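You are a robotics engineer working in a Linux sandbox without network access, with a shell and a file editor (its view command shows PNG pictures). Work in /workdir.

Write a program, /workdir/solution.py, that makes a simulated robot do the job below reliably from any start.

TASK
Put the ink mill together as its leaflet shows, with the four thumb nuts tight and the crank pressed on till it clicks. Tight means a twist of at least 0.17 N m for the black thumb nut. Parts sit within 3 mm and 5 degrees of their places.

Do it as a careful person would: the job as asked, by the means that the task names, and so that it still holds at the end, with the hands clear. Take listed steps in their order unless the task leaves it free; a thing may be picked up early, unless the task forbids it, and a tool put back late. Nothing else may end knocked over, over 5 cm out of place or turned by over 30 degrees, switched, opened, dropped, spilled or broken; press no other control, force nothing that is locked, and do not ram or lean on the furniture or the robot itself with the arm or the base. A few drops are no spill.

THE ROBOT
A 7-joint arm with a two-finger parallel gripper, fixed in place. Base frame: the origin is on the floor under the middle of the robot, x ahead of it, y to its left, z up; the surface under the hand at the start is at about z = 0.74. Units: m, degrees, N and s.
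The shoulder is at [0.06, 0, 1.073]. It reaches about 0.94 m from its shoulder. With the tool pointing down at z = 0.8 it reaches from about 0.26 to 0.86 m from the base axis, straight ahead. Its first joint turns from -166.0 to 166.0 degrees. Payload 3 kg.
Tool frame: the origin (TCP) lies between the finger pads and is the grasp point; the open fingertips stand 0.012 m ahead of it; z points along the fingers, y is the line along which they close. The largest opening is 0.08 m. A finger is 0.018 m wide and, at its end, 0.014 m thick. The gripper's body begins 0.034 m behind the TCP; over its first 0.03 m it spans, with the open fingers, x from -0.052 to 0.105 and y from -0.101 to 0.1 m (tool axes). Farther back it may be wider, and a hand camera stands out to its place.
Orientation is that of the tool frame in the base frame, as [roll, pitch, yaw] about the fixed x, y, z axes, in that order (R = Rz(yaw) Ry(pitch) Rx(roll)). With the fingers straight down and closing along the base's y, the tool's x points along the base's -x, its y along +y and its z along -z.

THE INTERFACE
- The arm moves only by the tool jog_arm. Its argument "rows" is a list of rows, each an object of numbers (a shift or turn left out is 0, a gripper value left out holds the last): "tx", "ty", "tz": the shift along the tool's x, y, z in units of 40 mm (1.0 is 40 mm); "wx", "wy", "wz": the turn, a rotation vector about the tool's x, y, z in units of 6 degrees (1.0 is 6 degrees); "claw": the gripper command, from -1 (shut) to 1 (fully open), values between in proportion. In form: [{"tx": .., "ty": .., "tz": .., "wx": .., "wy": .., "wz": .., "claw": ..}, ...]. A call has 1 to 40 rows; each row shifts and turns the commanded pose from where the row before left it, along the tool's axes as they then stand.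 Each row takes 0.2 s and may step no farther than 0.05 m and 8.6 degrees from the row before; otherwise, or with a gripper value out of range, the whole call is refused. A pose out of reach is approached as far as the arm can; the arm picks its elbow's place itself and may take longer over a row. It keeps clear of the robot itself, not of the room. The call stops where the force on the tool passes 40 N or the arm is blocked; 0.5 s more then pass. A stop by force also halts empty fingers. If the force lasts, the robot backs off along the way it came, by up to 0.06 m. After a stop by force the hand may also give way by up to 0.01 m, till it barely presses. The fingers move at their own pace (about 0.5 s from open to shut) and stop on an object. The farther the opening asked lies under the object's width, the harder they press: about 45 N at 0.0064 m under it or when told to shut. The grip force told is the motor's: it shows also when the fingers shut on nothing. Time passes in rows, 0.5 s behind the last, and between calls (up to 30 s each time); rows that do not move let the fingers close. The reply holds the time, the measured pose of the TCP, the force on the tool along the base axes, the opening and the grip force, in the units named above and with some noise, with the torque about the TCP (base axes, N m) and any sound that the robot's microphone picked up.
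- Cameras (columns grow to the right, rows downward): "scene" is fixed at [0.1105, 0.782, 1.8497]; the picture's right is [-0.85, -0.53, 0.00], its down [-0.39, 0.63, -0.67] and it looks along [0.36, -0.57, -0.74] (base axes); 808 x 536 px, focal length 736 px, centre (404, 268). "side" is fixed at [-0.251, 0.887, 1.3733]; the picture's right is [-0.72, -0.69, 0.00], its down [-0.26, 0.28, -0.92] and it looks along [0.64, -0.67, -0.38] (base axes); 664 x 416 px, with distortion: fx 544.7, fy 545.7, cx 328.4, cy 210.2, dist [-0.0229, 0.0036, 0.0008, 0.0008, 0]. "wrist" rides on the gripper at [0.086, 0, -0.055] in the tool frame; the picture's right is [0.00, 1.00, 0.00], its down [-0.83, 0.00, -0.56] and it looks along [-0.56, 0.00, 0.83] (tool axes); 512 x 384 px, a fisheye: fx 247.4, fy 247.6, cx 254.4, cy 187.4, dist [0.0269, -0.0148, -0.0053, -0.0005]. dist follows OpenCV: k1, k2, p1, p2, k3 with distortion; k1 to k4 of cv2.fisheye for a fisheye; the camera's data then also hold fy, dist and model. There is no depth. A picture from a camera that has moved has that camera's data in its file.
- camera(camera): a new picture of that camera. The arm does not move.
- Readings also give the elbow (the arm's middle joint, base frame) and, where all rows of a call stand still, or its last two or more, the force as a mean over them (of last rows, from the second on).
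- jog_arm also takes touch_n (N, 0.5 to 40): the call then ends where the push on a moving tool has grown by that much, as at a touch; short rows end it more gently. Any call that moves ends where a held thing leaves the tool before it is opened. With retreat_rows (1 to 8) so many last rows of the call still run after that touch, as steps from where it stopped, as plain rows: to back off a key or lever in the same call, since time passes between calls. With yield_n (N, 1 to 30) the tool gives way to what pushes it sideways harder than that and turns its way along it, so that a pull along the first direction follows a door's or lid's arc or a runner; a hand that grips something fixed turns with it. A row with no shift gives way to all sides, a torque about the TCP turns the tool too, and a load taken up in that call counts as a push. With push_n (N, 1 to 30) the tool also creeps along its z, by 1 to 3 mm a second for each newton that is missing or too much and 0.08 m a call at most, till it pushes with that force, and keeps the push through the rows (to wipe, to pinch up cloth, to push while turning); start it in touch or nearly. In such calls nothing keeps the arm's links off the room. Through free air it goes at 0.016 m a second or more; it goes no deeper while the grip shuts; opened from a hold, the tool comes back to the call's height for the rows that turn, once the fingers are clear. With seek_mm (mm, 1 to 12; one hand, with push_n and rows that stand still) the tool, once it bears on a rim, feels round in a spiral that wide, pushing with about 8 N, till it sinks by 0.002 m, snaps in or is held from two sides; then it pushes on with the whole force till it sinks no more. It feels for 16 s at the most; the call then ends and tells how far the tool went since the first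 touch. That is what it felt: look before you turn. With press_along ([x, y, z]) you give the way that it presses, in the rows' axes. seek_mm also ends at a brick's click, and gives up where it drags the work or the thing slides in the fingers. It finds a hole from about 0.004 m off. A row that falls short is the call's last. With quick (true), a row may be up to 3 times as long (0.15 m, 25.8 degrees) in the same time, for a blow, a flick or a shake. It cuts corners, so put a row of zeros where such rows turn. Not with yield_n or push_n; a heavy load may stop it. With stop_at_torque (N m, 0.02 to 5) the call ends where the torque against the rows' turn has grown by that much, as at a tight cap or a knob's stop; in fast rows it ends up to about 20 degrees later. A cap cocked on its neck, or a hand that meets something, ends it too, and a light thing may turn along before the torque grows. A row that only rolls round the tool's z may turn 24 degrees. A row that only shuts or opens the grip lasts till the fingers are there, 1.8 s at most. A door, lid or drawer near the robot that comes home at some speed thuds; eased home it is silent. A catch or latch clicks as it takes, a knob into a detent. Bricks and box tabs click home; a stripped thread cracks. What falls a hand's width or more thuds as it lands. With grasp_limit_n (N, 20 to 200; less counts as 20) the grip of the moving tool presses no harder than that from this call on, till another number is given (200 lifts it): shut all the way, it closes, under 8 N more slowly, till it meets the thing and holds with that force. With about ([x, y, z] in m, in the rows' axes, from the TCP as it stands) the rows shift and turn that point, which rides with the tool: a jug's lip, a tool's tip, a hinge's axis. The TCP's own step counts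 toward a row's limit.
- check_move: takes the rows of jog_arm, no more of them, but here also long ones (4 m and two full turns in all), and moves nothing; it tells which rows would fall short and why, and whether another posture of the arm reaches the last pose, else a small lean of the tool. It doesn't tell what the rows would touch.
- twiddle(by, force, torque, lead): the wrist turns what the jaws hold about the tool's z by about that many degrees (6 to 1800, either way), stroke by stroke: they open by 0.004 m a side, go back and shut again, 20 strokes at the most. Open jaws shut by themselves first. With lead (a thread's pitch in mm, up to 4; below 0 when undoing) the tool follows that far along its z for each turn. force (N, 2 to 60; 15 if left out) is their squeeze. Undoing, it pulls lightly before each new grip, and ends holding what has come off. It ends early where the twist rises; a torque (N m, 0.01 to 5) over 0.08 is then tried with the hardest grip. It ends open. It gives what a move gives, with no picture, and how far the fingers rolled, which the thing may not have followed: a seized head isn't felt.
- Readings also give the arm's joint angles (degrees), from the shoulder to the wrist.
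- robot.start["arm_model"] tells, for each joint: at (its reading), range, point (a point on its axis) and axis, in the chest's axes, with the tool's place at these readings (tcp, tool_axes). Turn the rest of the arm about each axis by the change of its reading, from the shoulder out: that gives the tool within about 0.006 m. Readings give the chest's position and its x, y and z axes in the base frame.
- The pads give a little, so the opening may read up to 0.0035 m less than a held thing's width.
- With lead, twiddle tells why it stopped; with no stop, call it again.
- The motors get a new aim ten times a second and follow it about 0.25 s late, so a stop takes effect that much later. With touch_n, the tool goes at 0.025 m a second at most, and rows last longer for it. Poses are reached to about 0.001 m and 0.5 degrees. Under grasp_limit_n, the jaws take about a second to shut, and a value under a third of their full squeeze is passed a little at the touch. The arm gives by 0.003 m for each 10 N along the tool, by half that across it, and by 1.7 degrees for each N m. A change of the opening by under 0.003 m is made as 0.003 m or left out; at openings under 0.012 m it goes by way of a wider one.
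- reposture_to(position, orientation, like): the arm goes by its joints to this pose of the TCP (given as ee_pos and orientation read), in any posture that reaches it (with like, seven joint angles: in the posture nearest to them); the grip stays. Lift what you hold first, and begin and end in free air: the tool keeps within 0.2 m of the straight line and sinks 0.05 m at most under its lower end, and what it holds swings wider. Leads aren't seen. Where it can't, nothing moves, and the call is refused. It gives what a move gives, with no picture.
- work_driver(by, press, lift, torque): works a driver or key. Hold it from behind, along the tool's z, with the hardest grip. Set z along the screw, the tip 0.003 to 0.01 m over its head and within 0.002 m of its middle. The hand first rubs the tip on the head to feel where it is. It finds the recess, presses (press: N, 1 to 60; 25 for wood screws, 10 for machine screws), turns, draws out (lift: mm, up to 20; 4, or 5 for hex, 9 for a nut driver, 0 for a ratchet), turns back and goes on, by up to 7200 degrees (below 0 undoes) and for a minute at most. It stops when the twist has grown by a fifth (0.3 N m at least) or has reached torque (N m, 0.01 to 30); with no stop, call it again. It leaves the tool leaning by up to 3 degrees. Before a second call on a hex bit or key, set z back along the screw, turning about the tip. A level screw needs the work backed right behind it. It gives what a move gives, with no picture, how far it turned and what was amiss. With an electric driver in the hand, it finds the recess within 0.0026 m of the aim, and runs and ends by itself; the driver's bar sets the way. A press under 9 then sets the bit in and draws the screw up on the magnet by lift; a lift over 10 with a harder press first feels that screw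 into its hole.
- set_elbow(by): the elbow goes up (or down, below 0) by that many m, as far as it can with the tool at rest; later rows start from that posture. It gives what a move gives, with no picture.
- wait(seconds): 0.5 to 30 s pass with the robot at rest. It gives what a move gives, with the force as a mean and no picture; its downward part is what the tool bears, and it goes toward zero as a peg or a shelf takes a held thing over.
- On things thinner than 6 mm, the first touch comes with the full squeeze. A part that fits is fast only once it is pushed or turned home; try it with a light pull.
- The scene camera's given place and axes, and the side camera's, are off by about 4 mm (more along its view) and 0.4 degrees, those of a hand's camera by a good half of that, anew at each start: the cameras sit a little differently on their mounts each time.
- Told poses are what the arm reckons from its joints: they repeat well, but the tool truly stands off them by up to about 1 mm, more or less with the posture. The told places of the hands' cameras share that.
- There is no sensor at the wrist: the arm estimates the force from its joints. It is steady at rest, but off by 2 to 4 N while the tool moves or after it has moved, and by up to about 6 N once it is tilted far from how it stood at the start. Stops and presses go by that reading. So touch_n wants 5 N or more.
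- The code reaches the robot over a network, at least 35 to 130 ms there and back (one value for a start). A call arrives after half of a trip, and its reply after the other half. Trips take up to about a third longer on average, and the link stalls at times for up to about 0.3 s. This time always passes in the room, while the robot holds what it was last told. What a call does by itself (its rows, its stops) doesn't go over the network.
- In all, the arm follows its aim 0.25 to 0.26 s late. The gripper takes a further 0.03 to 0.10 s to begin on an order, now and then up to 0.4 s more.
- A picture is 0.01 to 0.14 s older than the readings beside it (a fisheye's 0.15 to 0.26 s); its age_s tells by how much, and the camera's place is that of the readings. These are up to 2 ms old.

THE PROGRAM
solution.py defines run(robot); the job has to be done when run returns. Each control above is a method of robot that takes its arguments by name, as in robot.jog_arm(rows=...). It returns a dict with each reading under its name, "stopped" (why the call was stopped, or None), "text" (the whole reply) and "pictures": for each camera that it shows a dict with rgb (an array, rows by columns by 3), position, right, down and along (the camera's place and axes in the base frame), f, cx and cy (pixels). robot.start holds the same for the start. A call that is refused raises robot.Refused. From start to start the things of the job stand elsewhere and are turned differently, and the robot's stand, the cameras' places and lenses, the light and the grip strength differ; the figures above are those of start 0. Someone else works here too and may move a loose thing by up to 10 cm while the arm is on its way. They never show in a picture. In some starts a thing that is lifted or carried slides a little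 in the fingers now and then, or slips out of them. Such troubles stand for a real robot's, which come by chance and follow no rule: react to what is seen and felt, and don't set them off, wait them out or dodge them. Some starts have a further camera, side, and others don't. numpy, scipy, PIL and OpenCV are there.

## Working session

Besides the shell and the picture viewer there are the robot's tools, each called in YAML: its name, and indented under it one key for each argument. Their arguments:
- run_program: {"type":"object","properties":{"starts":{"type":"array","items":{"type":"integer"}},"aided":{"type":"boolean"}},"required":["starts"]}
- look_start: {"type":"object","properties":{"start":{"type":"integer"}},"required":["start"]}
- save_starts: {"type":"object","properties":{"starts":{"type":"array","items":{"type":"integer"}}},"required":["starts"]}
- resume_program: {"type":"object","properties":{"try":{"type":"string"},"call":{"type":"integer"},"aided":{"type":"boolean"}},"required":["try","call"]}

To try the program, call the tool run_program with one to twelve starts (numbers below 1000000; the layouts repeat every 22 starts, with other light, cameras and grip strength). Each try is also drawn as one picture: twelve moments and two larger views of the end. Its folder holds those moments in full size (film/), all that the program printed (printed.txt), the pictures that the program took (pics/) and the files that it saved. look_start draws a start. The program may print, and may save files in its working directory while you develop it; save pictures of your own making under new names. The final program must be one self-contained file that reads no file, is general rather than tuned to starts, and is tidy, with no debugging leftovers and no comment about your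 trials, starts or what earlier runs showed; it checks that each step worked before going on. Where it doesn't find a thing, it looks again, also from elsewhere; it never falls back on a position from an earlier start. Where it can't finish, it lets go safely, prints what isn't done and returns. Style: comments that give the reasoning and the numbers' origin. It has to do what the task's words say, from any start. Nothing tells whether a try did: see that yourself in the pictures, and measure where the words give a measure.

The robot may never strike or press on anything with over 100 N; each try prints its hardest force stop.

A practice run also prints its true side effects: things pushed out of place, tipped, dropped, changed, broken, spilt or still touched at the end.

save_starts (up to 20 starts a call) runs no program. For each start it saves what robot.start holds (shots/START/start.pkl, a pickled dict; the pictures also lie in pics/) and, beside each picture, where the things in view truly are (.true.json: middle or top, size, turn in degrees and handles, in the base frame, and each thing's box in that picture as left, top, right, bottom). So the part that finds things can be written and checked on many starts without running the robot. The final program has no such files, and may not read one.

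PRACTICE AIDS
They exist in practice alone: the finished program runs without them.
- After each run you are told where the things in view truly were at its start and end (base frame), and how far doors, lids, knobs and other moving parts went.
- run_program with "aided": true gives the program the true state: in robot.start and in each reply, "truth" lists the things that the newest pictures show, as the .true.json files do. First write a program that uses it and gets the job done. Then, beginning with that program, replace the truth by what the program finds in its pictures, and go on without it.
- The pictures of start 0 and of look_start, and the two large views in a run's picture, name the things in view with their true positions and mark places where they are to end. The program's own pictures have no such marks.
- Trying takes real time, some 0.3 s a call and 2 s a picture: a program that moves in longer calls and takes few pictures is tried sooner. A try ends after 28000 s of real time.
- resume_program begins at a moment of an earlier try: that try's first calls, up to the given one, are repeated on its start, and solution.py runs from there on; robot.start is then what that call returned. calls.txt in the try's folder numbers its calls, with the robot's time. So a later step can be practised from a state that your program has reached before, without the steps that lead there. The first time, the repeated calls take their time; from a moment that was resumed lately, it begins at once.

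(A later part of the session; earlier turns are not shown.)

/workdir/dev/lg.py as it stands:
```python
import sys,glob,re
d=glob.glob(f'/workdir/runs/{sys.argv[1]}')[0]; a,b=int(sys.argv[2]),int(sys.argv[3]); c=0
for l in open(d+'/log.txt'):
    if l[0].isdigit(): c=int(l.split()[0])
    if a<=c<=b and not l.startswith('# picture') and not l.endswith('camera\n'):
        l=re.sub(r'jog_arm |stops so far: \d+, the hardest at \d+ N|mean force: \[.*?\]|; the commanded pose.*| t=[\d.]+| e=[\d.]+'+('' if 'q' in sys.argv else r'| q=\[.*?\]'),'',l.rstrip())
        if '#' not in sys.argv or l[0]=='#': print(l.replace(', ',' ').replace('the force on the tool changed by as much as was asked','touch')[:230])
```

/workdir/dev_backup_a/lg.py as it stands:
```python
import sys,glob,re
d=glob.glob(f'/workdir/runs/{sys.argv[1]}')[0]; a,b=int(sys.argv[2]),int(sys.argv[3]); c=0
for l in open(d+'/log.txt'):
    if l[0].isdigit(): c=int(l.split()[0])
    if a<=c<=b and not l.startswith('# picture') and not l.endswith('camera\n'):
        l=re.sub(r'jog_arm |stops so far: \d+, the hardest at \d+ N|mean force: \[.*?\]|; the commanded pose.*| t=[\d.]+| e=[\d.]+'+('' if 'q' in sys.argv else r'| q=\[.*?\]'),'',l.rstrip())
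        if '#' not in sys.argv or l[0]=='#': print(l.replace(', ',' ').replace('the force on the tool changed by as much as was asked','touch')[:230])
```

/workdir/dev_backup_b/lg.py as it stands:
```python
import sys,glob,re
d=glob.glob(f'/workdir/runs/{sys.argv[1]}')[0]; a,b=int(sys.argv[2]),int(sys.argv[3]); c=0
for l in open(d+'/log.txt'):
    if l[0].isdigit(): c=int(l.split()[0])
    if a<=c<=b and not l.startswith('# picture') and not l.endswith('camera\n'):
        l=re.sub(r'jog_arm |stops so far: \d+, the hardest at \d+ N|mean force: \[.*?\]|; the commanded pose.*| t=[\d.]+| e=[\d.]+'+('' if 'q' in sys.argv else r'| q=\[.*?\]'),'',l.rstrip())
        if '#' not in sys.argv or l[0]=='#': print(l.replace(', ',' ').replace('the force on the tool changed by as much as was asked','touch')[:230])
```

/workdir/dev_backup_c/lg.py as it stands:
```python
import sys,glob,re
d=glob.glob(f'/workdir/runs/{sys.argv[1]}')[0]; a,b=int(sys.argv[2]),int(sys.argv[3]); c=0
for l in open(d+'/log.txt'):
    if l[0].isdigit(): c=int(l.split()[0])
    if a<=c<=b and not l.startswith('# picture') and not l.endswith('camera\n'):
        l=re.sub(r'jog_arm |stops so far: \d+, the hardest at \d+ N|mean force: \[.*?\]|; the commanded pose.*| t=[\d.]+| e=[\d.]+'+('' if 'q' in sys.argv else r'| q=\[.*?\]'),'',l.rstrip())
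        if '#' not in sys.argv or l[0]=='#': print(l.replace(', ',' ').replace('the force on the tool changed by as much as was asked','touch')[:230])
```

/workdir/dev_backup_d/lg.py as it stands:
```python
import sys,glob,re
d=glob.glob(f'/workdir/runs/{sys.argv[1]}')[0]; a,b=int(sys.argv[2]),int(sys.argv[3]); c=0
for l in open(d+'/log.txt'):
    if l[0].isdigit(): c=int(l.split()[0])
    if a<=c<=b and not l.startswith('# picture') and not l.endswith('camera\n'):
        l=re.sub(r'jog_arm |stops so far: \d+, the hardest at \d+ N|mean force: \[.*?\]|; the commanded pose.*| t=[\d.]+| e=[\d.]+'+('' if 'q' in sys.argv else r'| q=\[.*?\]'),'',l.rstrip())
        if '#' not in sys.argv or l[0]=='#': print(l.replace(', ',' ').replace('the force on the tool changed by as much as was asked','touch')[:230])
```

```bash
cd /workdir/dev && wc -l p*.py && python lg.py 029_start70 925 960 | cut -c1-260
```

```text
   386 p1_geom.py
   161 p2_shapes.py
   516 p3_find.py
   178 p4_arm.py
   430 p5_plan.py
   575 p6_job.py
   338 p6_old.py
  2584 total
925 ((rows 6)) p=[0.668 -0.0915 0.8839] F=[-0.2 0.9 -0.9] M=[0.05 -0.14 -0.05] w=0.0216 g=0.1
# frame 0.929 [0.8 -0.1 -0.2 | 0.0 -0.0 0.1]
# seated 1 -1.25 (0.981 1) [0.3 -0.3 -1.3 | -0.1 -0.0 0.0]
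# ======== step 18 call 926 cpu 84.8
927 ((rows 14)) p=[0.5055 -0.2036 0.8105] F=[-1.0 0.5 0.3] M=[-0.05 -0.11 0.19] w=0.0324 g=0.0
# close look crank 0.834 [0.0 -0.7 0.3 | 1.9 -0.0 -0.0]
929 ((rows 4)) p=[0.5065 -0.2035 0.8104] F=[-0.6 1.5 -0.3] M=[-0.03 0.01 0.1] w=0.0324 g=0.1
# close look crank 0.845 [0.0 0.1 0.9 | 0.4 -0.0 0.0]
# take 3.35 True 0.0178 0.031 [0.491 -24.5 0.755 -8.28 5.61 55.9] skew 15 [16.5 5.55e-14 11.9]
931 ((rows 2)) p=[0.5065 -0.2039 0.8] F=[-0.4 1.7 0.6] M=[-0.3 -0.09 -0.06] w=0.0324 g=0.1
932 ((rows 9) (touch_n 6)) p=[0.5068 -0.2039 0.7555] F=[-0.8 1.6 -0.3] M=[-0.18 -0.12 0.14] w=0.0324 g=0.0
933 ((rows 1)) p=[0.5066 -0.2038 0.7554] F=[-1.2 1.0 -0.3] M=[-0.16 -0.26 -0.03] w=0.0173 g=34.2 
# gripped 0.0173 [0.2 -0.1 0.0 | 0.3 -0.2 0.3]
934 ((rows 5)) p=[0.5064 -0.2035 0.7956] F=[-1.8 1.2 -1.4] M=[-0.2 -0.16 -0.12] w=0.0173 g=34.2
# in hand 0.0173 0.869 [1.5 0.1 0.1 | -0.3 0.1 0.5]
936 ((rows 26)) p=[0.6679 -0.2894 0.8101] F=[-1.2 1.3 -1.8] M=[-0.21 -0.2 -0.03] w=0.0173 g=34.1
# in hand 0.0173 0.889 [-0.2 0.2 0.3 | 0.1 -0.2 0.1]
# frame 1 [-0.8 -0.5 -1.3 | -0.0 0.0 0.0]
938 ((rows 4) (touch_n 6)) p=[0.6667 -0.2758 0.8091] F=[-1.1 0.7 0.3] M=[-0.07 -0.2 -0.01] w=0.0173 g=33.9
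939 ((rows 2)) p=[0.6669 -0.2744 0.8097] F=[-1.5 1.0 -0.2] M=[-0.11 -0.39 0.06] w=0.0173 g=34.4
940 ((rows 2)) p=[0.6659 -0.2753 0.8096] F=[-1.1 1.3 -0.1] M=[-0.05 -0.33 0.06] w=0.0173 g=34.2
941 ((rows 2)) p=[0.6659 -0.2753 0.8094] F=[-1.1 1.6 0.0] M=[-0.05 -0.2 -0.05] w=0.0173 g=33.7
942 ((rows 7) (touch_n 6)) p=[0.6666 -0.2569 0.8086] F=[-1.2 0.2 -2.2] M=[-0.07 -0.01 0.03] w=0.0173 g=33.3 heard: snap / stopped in row 7: touch
# felt -0.705 [0.6 0.3 0.9 | 0.0 0.1 -0.3] [-1.2 0.2 -2.2]
943 ((rows 1)) p=[0.6666 -0.2569 0.8095] F=[-1.1 1.4 -0.9] M=[-0.16 0.03 0.04] w=0.0243 g=0.0 
944 ((rows 6)) p=[0.6669 -0.2648 0.8535] F=[-0.2 -0.1 -1.1] M=[0.12 -0.01 -0.12] w=0.0243 g=0.1
945 wait ((seconds 5)) p=[0.6669 -0.2647 0.8534] F=[-0.3 -0.1 -1.1] M=[0.12 0.0 -0.1] w=0.0243 g=0.0 
# frame 0.815 [0.6 -0.3 -1.3 | -0.1 -0.0 -0.1]
# seated 1 -0.676 (0.985 0.578) [-0.5 0.7 1.2 | 1.4 90.0 -1.6]
947 ((rows 17)) p=[0.4731 -0.1799 1.0205] F=[0.6 0.8 -1.7] M=[-0.11 0.11 -0.06] w=0.0799 g=0.0
```

```bash
cd /workdir/dev && cat p1_geom.py
```

```text
import contextlib
import dataclasses
import functools
import itertools

import cv2
import numpy as np
from scipy.spatial import ConvexHull, cKDTree
from scipy.spatial.transform import Rotation

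MM = 0.001
EX, EY, EZ = np.eye(3)


# ---------------------------------------------------------------- poses

def unit(v):
    v = np.asarray(v, float)
    return v / np.sqrt((v * v).sum(-1, keepdims=True) + 1e-24)


def cross(a, b):
    return np.array([a[1] * b[2] - a[2] * b[1], a[2] * b[0] - a[0] * b[2], a[0] * b[1] - a[1] * b[0]])


def pose(p=(0, 0, 0), R=None):
    T = np.eye(4)
    T[:3, 3] = p
    if R is not None:
        T[:3, :3] = R
    return T


def shift(x=0.0, y=0.0, z=0.0):
    return pose((x, y, z))


def raised(T, height):
    return shift(z=height) @ T


def turn(axis, degrees):
    return pose(R=Rotation.from_rotvec(unit(axis) * degrees, degrees=True).as_matrix())


def about(point, R):
    """The turn R, made about a point instead of the origin."""
    return pose(point) @ R @ pose(-point)


def inv(T):
    return pose(-T[:3, :3].T @ T[:3, 3], T[:3, :3].T)


def apply(T, points):
    return np.asarray(points, float) @ T[:3, :3].T + T[:3, 3]


def motion(x):
    """The pose given by six numbers: a shift (m) and a rotation vector (rad)."""
    return pose(x[:3], Rotation.from_rotvec(x[3:6]).as_matrix())


def numbers(T):
    return np.r_[T[:3, 3], Rotation.from_matrix(T[:3, :3]).as_rotvec()]


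def gap(A, B):
    """How far two poses lie apart, in m and in degrees."""
    x = numbers(inv(A) @ B)
    return np.linalg.norm(x[:3]), np.degrees(np.linalg.norm(x[3:]))


def alike(A, B, metres, degrees):
    return bool(np.all(np.array(gap(A, B)) < (metres, degrees)))


def angle(a, b):
    return np.degrees(np.arccos(np.clip(unit(a) @ unit(b), -1, 1)))


def heading(v):
    return np.degrees(np.arctan2(v[1], v[0]))


def across(v):
    """Two unit vectors square to v and to each other."""
    a = unit(cross(v, EZ if abs(unit(v)[2]) < 0.9 else EX))
    return a, cross(unit(v), a)


# ---------------------------------------------------------------- shapes

class Shape:
    """A rigid thing: convex solids, and the edges by which a camera knows it.

    It is built from measures in mm and kept in m. What is added takes the
    `colour` and the `lip` that are set then. A lip is a rounded edge round the
    z axis, which shows only where one of its two faces is turned from the eye:
    1 if they face up and outward, -1 if up and inward, or down and outward.
    """

    def __init__(self, spacing=1.5, colour=None):
        self.spacing, self.colour, self.lip = spacing * MM, colour, 0
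        self.solids, self.colours, self.rods, self._edges = [], [], [], []

    def hull(self, corners):
        corners = np.array(corners, float) * MM
        planes = ConvexHull(corners).equations
        planes = planes[np.sort(np.unique(planes.round(7), axis=0, return_index=True)[1])]
        self.solids.append((corners, planes))
        self.colours.append(self.colour)

    def line(self, a, b, crease=False):
        a, b = np.array(a, float) * MM, np.array(b, float) * MM
        n = max(1, int(np.linalg.norm(b - a) / self.spacing + 0.3))
        points = a + np.outer((np.arange(n) + 0.5) / n, b - a)
        self._edges.append((points, np.tile(unit(b - a), (n, 1)), [crease] * n, [self.lip] * n))

    def arc(self, centre, u, v, radius, start=0, end=360):
        n = max(2, int(np.radians(end - start) * radius * MM / min(self.spacing, MM) + 0.3))
        a = np.radians(start + (end - start) * (np.arange(n) + 0.5) / n)[:, None]
        points = (np.array(centre) + radius * (np.cos(a) * u + np.sin(a) * v)) * MM
        self._edges.append((points, np.cos(a) * v - np.sin(a) * u, [False] * n, [self.lip] * n))

    def box(self, x, y, z, edges=True):
        corners = np.array(list(itertools.product(x, y, z)), float)
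        self.hull(corners)
        for i, j in itertools.combinations(range(8), 2):
            if edges and i ^ j in (1, 2, 4):
                self.line(corners[i], corners[j], crease=True)

    def rod(self, a, b, ra, rb=None, rims=(0, 1)):
        a, b, rb = np.array(a, float), np.array(b, float), ra if rb is None else rb
        u, v = across(b - a)
        ring = np.array([np.cos(t) * u + np.sin(t) * v for t in np.arange(16) * np.pi / 8])
        self.hull(np.r_[a + ra * ring, b + rb * ring])
        self.rods.append((a * MM, b * MM, ra * MM, rb * MM))
        for k in rims:
            self.arc((a, b)[k], u, v, (ra, rb)[k])

    def done(self):
        """Finishes the shape. Seams between flush boxes are no edges and are dropped."""
        self.corners = np.concatenate([c for c, _ in self.solids])
        self.centres = np.array([c.mean(0) for c, _ in self.solids])
        self.radii = np.array([np.linalg.norm(c - c.mean(0), axis=1).max() for c, _ in self.solids])
        self.middle = (self.corners.min(0) + self.corners.max(0)) / 2
        self.radius = np.linalg.norm(self.corners - self.middle, axis=1).max()
        if self._edges:
            points, tangents, crease, lip = (np.concatenate(a) for a in zip(*self._edges))
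            u, v = np.roll(tangents, 1, axis=1), np.roll(tangents, 2, axis=1)
            filled = sum(self.depth(points + 0.2 * MM * (i * u + j * v)) > 0
                         for i in (-1, 1) for j in (-1, 1))
            keep = ~crease | (filled % 2 == 1)
            walls = np.cross(tangents, EZ)
            walls *= (lip * np.sign(np.sum(walls * points, axis=1)))[:, None]
            self.points, self.tangents, self.walls = points[keep], tangents[keep], walls[keep]
        return self

    def skin(self, spacing):
        """Points spread over the surface, their outward normals and their colours."""
        rng = np.random.default_rng(0)
        found = []
        for (corners, _), colour in zip(self.solids, self.colours):
            hull = ConvexHull(corners)
            faces = corners[hull.simplices]
            area = np.linalg.norm(np.cross(*(faces[:, 1:] - faces[:, :1]).swapaxes(0, 1)), axis=1)
            n = int(area.sum() / 2 / spacing ** 2) + 1
            pick = np.searchsorted(np.cumsum(area), (np.arange(n) + 0.5) / n * area.sum())
            points = np.einsum("ni,nij->nj", rng.dirichlet(np.ones(3), n), faces[pick])
            found.append((points, hull.equations[pick, :3], np.full(n, colour, object)))
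        points, normals, colours = (np.concatenate(a) for a in zip(*found))
        outer = self.depth(points + 0.3 * MM * normals) < 0
        return points[outer], normals[outer], colours[outer]

    def depth(self, points):
        """How deep points lie inside; below zero, how far outside at least."""
        return np.max([-(p[:, :3] @ points.T + p[:, 3:]).max(0) for _, p in self.solids], axis=0)

    def hides(self, points, eye, grow=-0.12 * MM):
        """Which points the shape, grown by a margin, hides from the eye."""
        hidden = np.zeros(len(points), bool)
        rays, to = points - eye, self.centres - eye
        ahead = np.maximum(unit(rays) @ to.T, 0)
        near = (to * to).sum(1) - ahead ** 2 < (self.radii + 2 * abs(grow)) ** 2
        for k in np.flatnonzero(near.any(0)):
            some, planes = np.flatnonzero(near[:, k]), self.solids[k][1]
            rate = planes[:, :3] @ rays[some].T + 1e-15
            t = (grow - planes[:, :3] @ eye - planes[:, 3])[:, None] / rate
            enter, leave = np.where(rate < 0, t, 0).max(0), np.where(rate < 0, 1, t).min(0)
            hidden[some] |= np.maximum(enter, 0) < np.minimum(leave, 1)
        return hidden

    def outline(self, eye):
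        """Points and tangents of all edges, with the lips and the rods' flanks as the eye sees them."""
        sight = eye - self.points
        sharp = np.sum(self.walls * sight, axis=1) * sight[:, 2] <= 0
        points, tangents = [self.points[sharp]], [self.tangents[sharp]]
        for a, b, ra, rb in self.rods:
            length, axis = np.linalg.norm(b - a), unit(b - a)
            along = (eye - a) @ axis
            away = eye - a - along * axis
            cos = np.clip((ra + (rb - ra) * along / length) / np.linalg.norm(away), -1, 1)
            n = max(1, int(length / self.spacing + 0.3))
            for side in (-1, 1):
                out = cos * unit(away) + side * np.sqrt(1 - cos ** 2) * cross(axis, unit(away))
                first, last = a + ra * out, b + rb * out
                points.append(first + np.outer((np.arange(n) + 0.5) / n, last - first))
                tangents.append(np.tile(unit(last - first), (n, 1)))
        return np.concatenate(points), np.concatenate(tangents)


# ---------------------------------------------------------------- pictures

class View:
    """A picture with its camera.

    `mount` corrects the camera's told place; `tint` is its colour cast, if that is known.
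    """

    def __init__(self, picture, mount=np.eye(4), tint=None):
        self.rgb, self.tint = np.ascontiguousarray(picture["rgb"]), tint
        axes = np.array([picture["right"], picture["down"], picture["along"]], float).T
        self.told = pose(picture["position"], Rotation.from_matrix(axes).as_matrix())
        self.T = self.told @ mount
        self.focal = np.array([picture["f"], picture.get("fy", picture["f"])])
        self.centre = np.array([picture["cx"], picture["cy"]])
        self.fisheye = picture.get("model") == "fisheye"
        self.dist = np.array(picture.get("dist", np.zeros(5)), float)
        self.size = np.array(self.rgb.shape[1::-1])
        self.cover = []  # posed shapes that stand in this view's way
        self.smooth = cv2.GaussianBlur(self.rgb.astype(np.float32), (0, 0), 0.6)

    @property
    def eye(self):
        return self.T[:3, 3]

    def grid(self, step=1):
        return np.mgrid[0:self.size[0]:step, 0:self.size[1]:step].T

    def _stretch(self, t):
        k = self.dist
        return 1 + t ** 2 * (k[0] + t ** 2 * (k[1] + t ** 2 * (k[2] + t ** 2 * k[3])))

    def pixels(self, q):
        """Pixels of points that are given in the camera's axes."""
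        if self.fisheye:
            r = np.maximum(np.hypot(q[..., 0], q[..., 1]), 1e-12)
            t = np.minimum(np.arctan2(r, q[..., 2]), 1.4)
            xy = q[..., :2] * (t * self._stretch(t) / r)[..., None]
        else:
            xy = q[..., :2] / np.maximum(q[..., 2:], 1e-6)
            r2 = np.minimum(np.sum(xy ** 2, axis=-1, keepdims=True), 2)
            xy = xy * (1 + r2 * (self.dist[0] + r2 * self.dist[1]))
        return xy * self.focal + self.centre

    def project(self, points):
        return self.pixels(apply(inv(self.T), points))

    def rays(self, pixels):
        xy = (np.asarray(pixels, float) - self.centre) / self.focal
        bent = np.maximum(np.linalg.norm(xy, axis=-1, keepdims=True), 1e-9)
        t = bent
        for _ in range(8):
            t = bent / (self._stretch(t) if self.fisheye
                        else 1 + t ** 2 * (self.dist[0] + t ** 2 * self.dist[1]))
        t = t if self.fisheye else np.arctan(t)
        return np.concatenate([xy / bent * np.sin(t), np.cos(t)], axis=-1) @ self.T[:3, :3].T

    def on_level(self, pixels, z):
        rays = self.rays(pixels)
        return self.eye + rays * (z - self.eye[2]) / np.minimum(rays[..., 2:], -1e-3)

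    def inside(self, pixels, margin=3):
        ok = np.all((pixels > margin) & (pixels < self.size - 1 - margin), axis=-1)
        if self.fisheye:  # its picture fades to black outside a circle
            ok &= np.linalg.norm(pixels - self.centre, axis=-1) < 1.03 * self.focal[0] - margin
        return ok

    def sample(self, pixels, image=None):
        """Colours (or another image's values) between the pixels."""
        image = self.smooth if image is None else image
        flat = np.asarray(pixels, np.float32).reshape(-1, 2)
        padded = np.zeros((len(flat) // 1024 + 1, 1024, 2), np.float32)
        padded.reshape(-1, 2)[:len(flat)] = flat
        out = cv2.remap(image, padded, None, cv2.INTER_CUBIC, borderMode=cv2.BORDER_REPLICATE)
        return out.reshape((-1,) + image.shape[2:])[:len(flat)].reshape(
            np.shape(pixels)[:-1] + image.shape[2:])


def covered(view, points, cover, grow=0.0):
    """Which points lie behind one of the posed shapes in `cover`."""
    hidden = np.zeros(len(points), bool)
    if cover and len(points):
        to = np.array([apply(T, shape.middle) for shape, T in cover]) - view.eye
        off = (to * to).sum(1) - np.maximum(unit(points - view.eye) @ to.T, 0).max(0) ** 2
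        for (shape, T), miss in zip(cover, off):
            if miss < (shape.radius + 2 * abs(grow)) ** 2:
                back = inv(T)
                hidden |= shape.hides(apply(back, points), apply(back, view.eye), grow)
    return hidden


class Edges:
    """The visible edges of a posed shape, matched to the edges in a picture.

    Each edge point looks along its normal for a steep change of colour, up to
    `reach` pixels away. With a long reach the points first agree on one shift
    of the whole outline, so that each doesn't run to an edge of its own.
    """

    def __init__(self, view, shape, T, reach, cover=()):
        eye = apply(inv(T), view.eye)
        points, tangents = shape.outline(eye)
        world = apply(T, points)
        at = view.project(world)
        keep = np.flatnonzero(view.inside(at, 4))
        keep = keep[~shape.hides(points[keep], eye)]
        keep = keep[~covered(view, world[keep], cover, 0.7 * MM)]
        way = view.project(apply(T, points[keep] + 1e-4 * tangents[keep])) - at[keep]
        self.view, self.index, self.points = view, keep, points[keep]
        at, along = at[keep], unit(way)
        self.normals = along[:, ::-1] * [1, -1]

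        steps = np.arange(-reach - 1, reach + 1.01, 0.5)
        line = at[:, None] + steps[:, None] * self.normals[:, None]
        profile = np.mean([view.sample(line + s * along[:, None]) for s in (-1.5, 0, 1.5)], axis=0)
        slope = np.linalg.norm(profile[:, 2:] - profile[:, :-2], axis=2)
        steps = steps[2:-2]
        left, mid, right = slope[:, :-2], slope[:, 1:-1], slope[:, 2:]
        expected, width = np.zeros((len(at), 1)), 0.6 * reach
        if reach > 4 and len(at):
            shifts = np.mgrid[-reach:reach + 1, -reach:reach + 1].reshape(2, -1)
            shifts = shifts[:, np.hypot(*shifts) <= reach]
            some = slice(None, None, len(at) // 400 + 1)
            votes = cv2.GaussianBlur(mid[some] / (mid[some] + 20), (7, 1), 0.15 * reach)
            column = np.rint(2 * (self.normals[some] @ shifts + reach - 0.5)).astype(int)
            votes = np.take_along_axis(votes, column.clip(0, len(steps) - 1), axis=1).sum(0)
            agreed = shifts[:, np.argmax(votes * (1 - 0.08 * (np.hypot(*shifts) / reach) ** 2))]
            expected, width = (self.normals @ agreed)[:, None], 0.35 * reach
        merit = np.where((mid > left) & (mid >= right), np.sqrt(mid), 0)
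        merit = merit * np.exp(-0.5 * ((steps - expected) / width) ** 2)
        best = (np.arange(len(at)), merit.argmax(1))
        bend = np.minimum(left[best] - 2 * mid[best] + right[best], -1e-6)
        self.offset = steps[best[1]] + np.clip(0.25 * (left[best] - right[best]) / bend, -0.3, 0.3)
        self.found = at + self.offset[:, None] * self.normals
        self.strength = np.where(merit[best] > 0, mid[best], 0)

        # Grain gives slopes of about 4. An edge seen end-on tells little, and
        # two edges that lie nearer together than the blur pull at each other.
        self.weight = self.strength ** 2 / (self.strength ** 2 + 8.0 ** 2)
        scale = 1e-4 * view.focal[0] / np.linalg.norm(world[keep] - view.eye, axis=1)
        self.share = np.minimum(np.linalg.norm(way, axis=1) / scale, 1)
        if len(at):
            i, j = cKDTree(at).query_pairs(4.0, output_type="ndarray").T
            apart = np.abs(np.sum((at[i] - at[j]) * self.normals[i], axis=1))
            crowded = (apart > 0.6) & (apart < 3) & (np.abs(np.sum(along[i] * along[j], 1)) > 0.8)
            self.share[np.unique(np.r_[i[crowded], j[crowded]])] *= 0.15
        self.weight *= self.share

    def misses(self, T, camera=None, points=None):
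        """Pixels by which the edges of the shape at T miss those found."""
        camera = self.view.T if camera is None else camera
        at = self.view.pixels(apply(inv(camera) @ T, self.points if points is None else points))
        return np.sum((at - self.found) * self.normals, axis=1)

    def support(self, T):
        """The share of the edges that the picture bears out."""
        hit = (np.abs(self.misses(T)) < 1.0) & (self.strength > 6)
        return np.sum(self.share * hit) / max(np.sum(self.share), 1e-9)


def solve(misses, weight, x, spread, scale, rounds=4):
    """Robust least squares. `spread` is how far each unknown is expected from zero.

    Neighbouring edge points share their errors, so each counts as good to one pixel only.
    """
    x, spread = np.array(x, float), np.asarray(spread, float)
    r = misses(x)
    J = np.array([(misses(x + 1e-6 * e) - r) / 1e-6 for e in np.eye(len(x))]).T
    for _ in range(rounds):
        w = weight / (1 + (r / scale) ** 2) ** 2
        step = -np.linalg.solve(J.T @ (w[:, None] * J) + np.diag(spread ** -2),
                                J.T @ (w * r) + x / spread ** 2)
        x, r = x + step, r + J @ step
    return x
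```

```bash
cd /workdir/dev && cat p2_shapes.py && cat build.py
```

```text
# ---------------------------------------------------------------- the mill
# Measures are in mm, taken from close pictures of the parts. The mill's axes:
# x from the dish to the back, y toward the gears, z up; the origin lies on the
# table amid the four studs. Each part is drawn turned as it sits in the mill.

WALL_Y, STUD_X, PITCH = 54, 66, 37  # the walls' middles, the studs, slot to slot
BASE_TOP, SLOT_FLOOR, WALL_TOP, STUD_TOP = 12, 46, 68, 89
AXLE_Z, BAR_HEIGHT, GUARD_Y = 61.7, 12, 78
BAR_TOP = WALL_TOP + BAR_HEIGHT
SIDES = (-1, 1)


def span(side, a, b):
    return sorted((side * a, side * b))


def frame_shape():
    s = Shape(2.0, "green")
    base, floor, top = BASE_TOP - 2, SLOT_FLOOR - 1, WALL_TOP - 1  # rounded edges look lower
    s.box((-81.5, 81.5), (-65.6, 91.3), (0, base))
    for k in SIDES:
        wall = span(k, WALL_Y - 3.9, WALL_Y + 3.9)
        s.box((-57.4, 57.4), wall, (base, floor))
        for j in SIDES:
            s.box(span(j, 9.4, PITCH - 9.4), wall, (floor, top))
            s.box(span(j, PITCH + 9.4, 57.4), wall, (floor, top))
            s.box(span(j, 57.4, 74.6), span(k, WALL_Y - 6.7, WALL_Y + 6.7), (base, top))
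    s.colour = None
    for k in SIDES:
        s.rod((k * STUD_X, GUARD_Y, base), (k * STUD_X, GUARD_Y, 30.5), 2, rims=(1,))
        for j in SIDES:
            s.rod((j * STUD_X, k * WALL_Y, top), (j * STUD_X, k * WALL_Y, STUD_TOP - 1), 2.9)
            s.arc((j * 75, k * 30, 11.2), EX, EY, 3.8)  # the heads of the screws in the base
    return s.done()


def dish_shape():
    s = Shape(1.5, "blue")
    for s.lip, x, y, r, z in ((1, 26.9, 39.5, 8.6, 15.2), (-1, 24.3, 36.9, 5.8, 14.8),
                              (-1, 26.5, 39, 7.9, 1.8)):
        for j in SIDES:
            s.line((j * x, r - y, z), (j * x, y - r, z))
            s.line((r - x, j * y, z), (x - r, j * y, z))
            for k in SIDES:
                s.arc((j * (x - r), k * (y - r), z), j * EX, k * EY, r, 0, 90)
    s.hull([(j * (x - a), k * (y - b), z) for j in SIDES for k in SIDES
            for x, y, z in ((26.9, 39.5, 14.8), (26.2, 38.7, 0))
            for a, b in ((0, 8), (2.4, 2.4), (8, 0))])
    return s.done()


def block_shape():
    s = Shape(1.0, "brass")
    s.box((-6.5, 6.5), (-7.4, 7.4), (0, 10.7), edges=False)
    for j in SIDES:
        s.box(span(j, 6.5, 8.7), (-7.4, 7.4), (1.4, 22))  # the lower edges are chamfered
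        s.line((-6.5, j * 7.4, 0), (6.5, j * 7.4, 0))
        s.arc((0, j * 7.4, 16.3), EX, EZ, 5.3, 180, 360)
        for k in SIDES:
            s.box(span(j, 8.7, 12.9), span(k, 4.4, 7.4), (0.9, 22))
    return s.done()


def roller_shape(drive):
    s = Shape(1.5, "dull" if drive else "white")
    s.rod((0, -27.5, 0), (0, 27.5, 0), 18.2)
    s.colour = "brown"
    s.rod((0, 72.2, 0), (0, 80.2, 0), 18.4)
    s.colour = None
    s.rod((0, -68, 0), (0, 72.2, 0), 4.9, rims=(0,))
    for k in SIDES:
        s.rod((0, k * 42.1, 0), (0, k * 44.6, 0), 8)
    if drive:
        s.rod((0, -83, 0), (0, -68, 0), 3.8, rims=(0,))
    return s.done()


def bar_shape():
    s = Shape(2.0, "shiny")
    s.box((-75, 75), (-6.8, 6.8), (0, BAR_HEIGHT + 0.2))
    s.colour, s.spacing = None, 0.7 * MM  # only the pins and the holes tell which side is up
    for k in SIDES:
        s.arc((k * STUD_X, 0, BAR_HEIGHT + 0.2), EX, EY, 3.45)
        s.rod((k * PITCH / 2, 0, BAR_HEIGHT), (k * PITCH / 2, 0, 22), 2.3, rims=(0,))
    return s.done()


def nut_shape():
    s = Shape(1.0, "black")
    s.rod((0, 0, 6), (0, 0, 16), 11.7)
    s.arc((0, 0, 16), EX, EY, 3.3)
    s.colour = "brass"
    s.rod((0, 0, 0), (0, 0, 6), 6, rims=(0,))
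    return s.done()


def hopper_shape():
    s = Shape(1.5, "copper")
    s.box((-12.9, 12.9), (-60.8, 60.8), (0, 2.8))
    s.rod((0, 0, 2.8), (0, 0, 21.5), 9.8, 21.9, rims=())
    s.rod((0, 0, 21.5), (0, 0, 35.5), 21.9, rims=())
    for k in SIDES:
        s.arc((0, k * WALL_Y, 2.8), EX, EY, 2.9)
    for s.lip, r, z in ((0, 20.2, 35.9), (1, 22.1, 35.6)):
        s.arc((0, 0, z), EX, EY, r)
    return s.done()


def guard_shape():
    s = Shape(2.0, "red")
    s.box((-59.5, 59.5), (-7.9, 7.9), (71.5, 75))
    s.box((-59.5, 59.5), (5.2, 7.9), (24.3, 71.5))
    for k in SIDES:
        s.box(span(k, 59.5, 72.9), (-7.9, 7.9), (0, 75))
    return s.done()


def crank_shape():
    """The origin is the mouth of the bore."""
    s = Shape(1.0, "brown")
    s.rod((0, -5.5, -39.6), (0, -34.6, -39.6), 6.2, 7.7, rims=())
    s.rod((0, -34.6, -39.6), (0, -39.6, -39.6), 7.7, 5.5, rims=(1,))
    s.colour = "steel"
    s.rod((0, 0, 0), (0, -18.8, 0), 8.9)
    s.arc((0, 0, 0), EX, EZ, 4.5)
    s.box((-6.5, 6.5), (-5.5, 0), (-46.2, -7.5))
    return s.done()


def leaflet_shape():
    """An A3 card that leans back by 30 degrees; the origin is the middle of its foot."""
    s = Shape(8.0, "white")
    face = [(0, -210, 4), (0, 210, 4), (150, 210, 267), (150, -210, 267)]
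    s.hull(face + [(x, k * 210, 0) for x in (0, 170) for k in SIDES])
    for i in range(4):
        s.line(face[i], face[i - 1])
    return s.done()


@functools.lru_cache(maxsize=None)
def hand_shape(opening, whole=True):
    """The hand in the tool's axes, or only as much of it as its own camera sees.

    The measures are the task's, filled in from the fixed cameras' pictures.
    """
    s, pad = Shape(), opening / MM / 2
    for k in SIDES:
        s.box((-9, 9), span(k, pad, pad + 14.5), (-7, 12), edges=False)
        s.hull([(j * x, k * (pad + y), z) for j in SIDES for x, y, z in (
            (9, 5, -7), (9, 14.5, -7), (10.5, 26, -23), (10.5, 26, -36), (10.5, 8, -36))])
    s.hull([(j * x, k * y, z) for j in SIDES for k in SIDES
            for x, y, z in ((19, 103, -35), (22, 103, -100), (32 if whole else 22, 15, -100))])
    if whole:
        s.box((-53, -20), (-18, 18), (-82, -42), edges=False)
        s.hull([(x, k * 17, z) for k in SIDES  # the camera on its bracket
                for x, z in ((20, -85), (20, -98), (90, -82), (110, -63), (95, -43), (74, -58))])
        s.box((-46, 46), (-100, 100), (-145, -100), edges=False)
        s.rod((0, 0, -145), (0, 0, -300), 58, rims=())
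    return s.done()
import sys,re
parts=['p1_geom.py','p2_shapes.py','p3_find.py','p4_arm.py','p5_plan.py','p6_job.py']
s=''.join(open('/workdir/dev/'+f).read() for f in parts)
if sys.argv[1:]==['final']:
    s=''.join(l[4:].replace('  #UNDENT','') if '#UNDENT' in l else l for l in s.splitlines(True) if not l.rstrip().endswith('#DEV'))
else:
    extra=[open(a).read() for a in sys.argv[1:] if a.endswith('.py')]; sys.argv=[a for a in sys.argv if a==sys.argv[0] or not a.endswith('.py')]
    resume=f'/workdir/runs/{sys.argv[1]}/state{sys.argv[2]}.pkl' if sys.argv[1:] else None
    s+=open('/workdir/dev/x_dev.py').read()+f'RESUME={resume!r}\n'+''.join(extra)
    if resume or extra: s=s.replace('View(robot.start["pictures"]["wrist"]).told','(View(robot.start["pictures"]["wrist"]).told if "wrist" in robot.start["pictures"] else pose())')
    if resume:
        ns={}; exec(s,ns); print('resume at call',ns['_U'](open(resume,'rb')).load()[1])
open('/workdir/solution.py','w').write(s); compile(s,'solution.py','exec')
```

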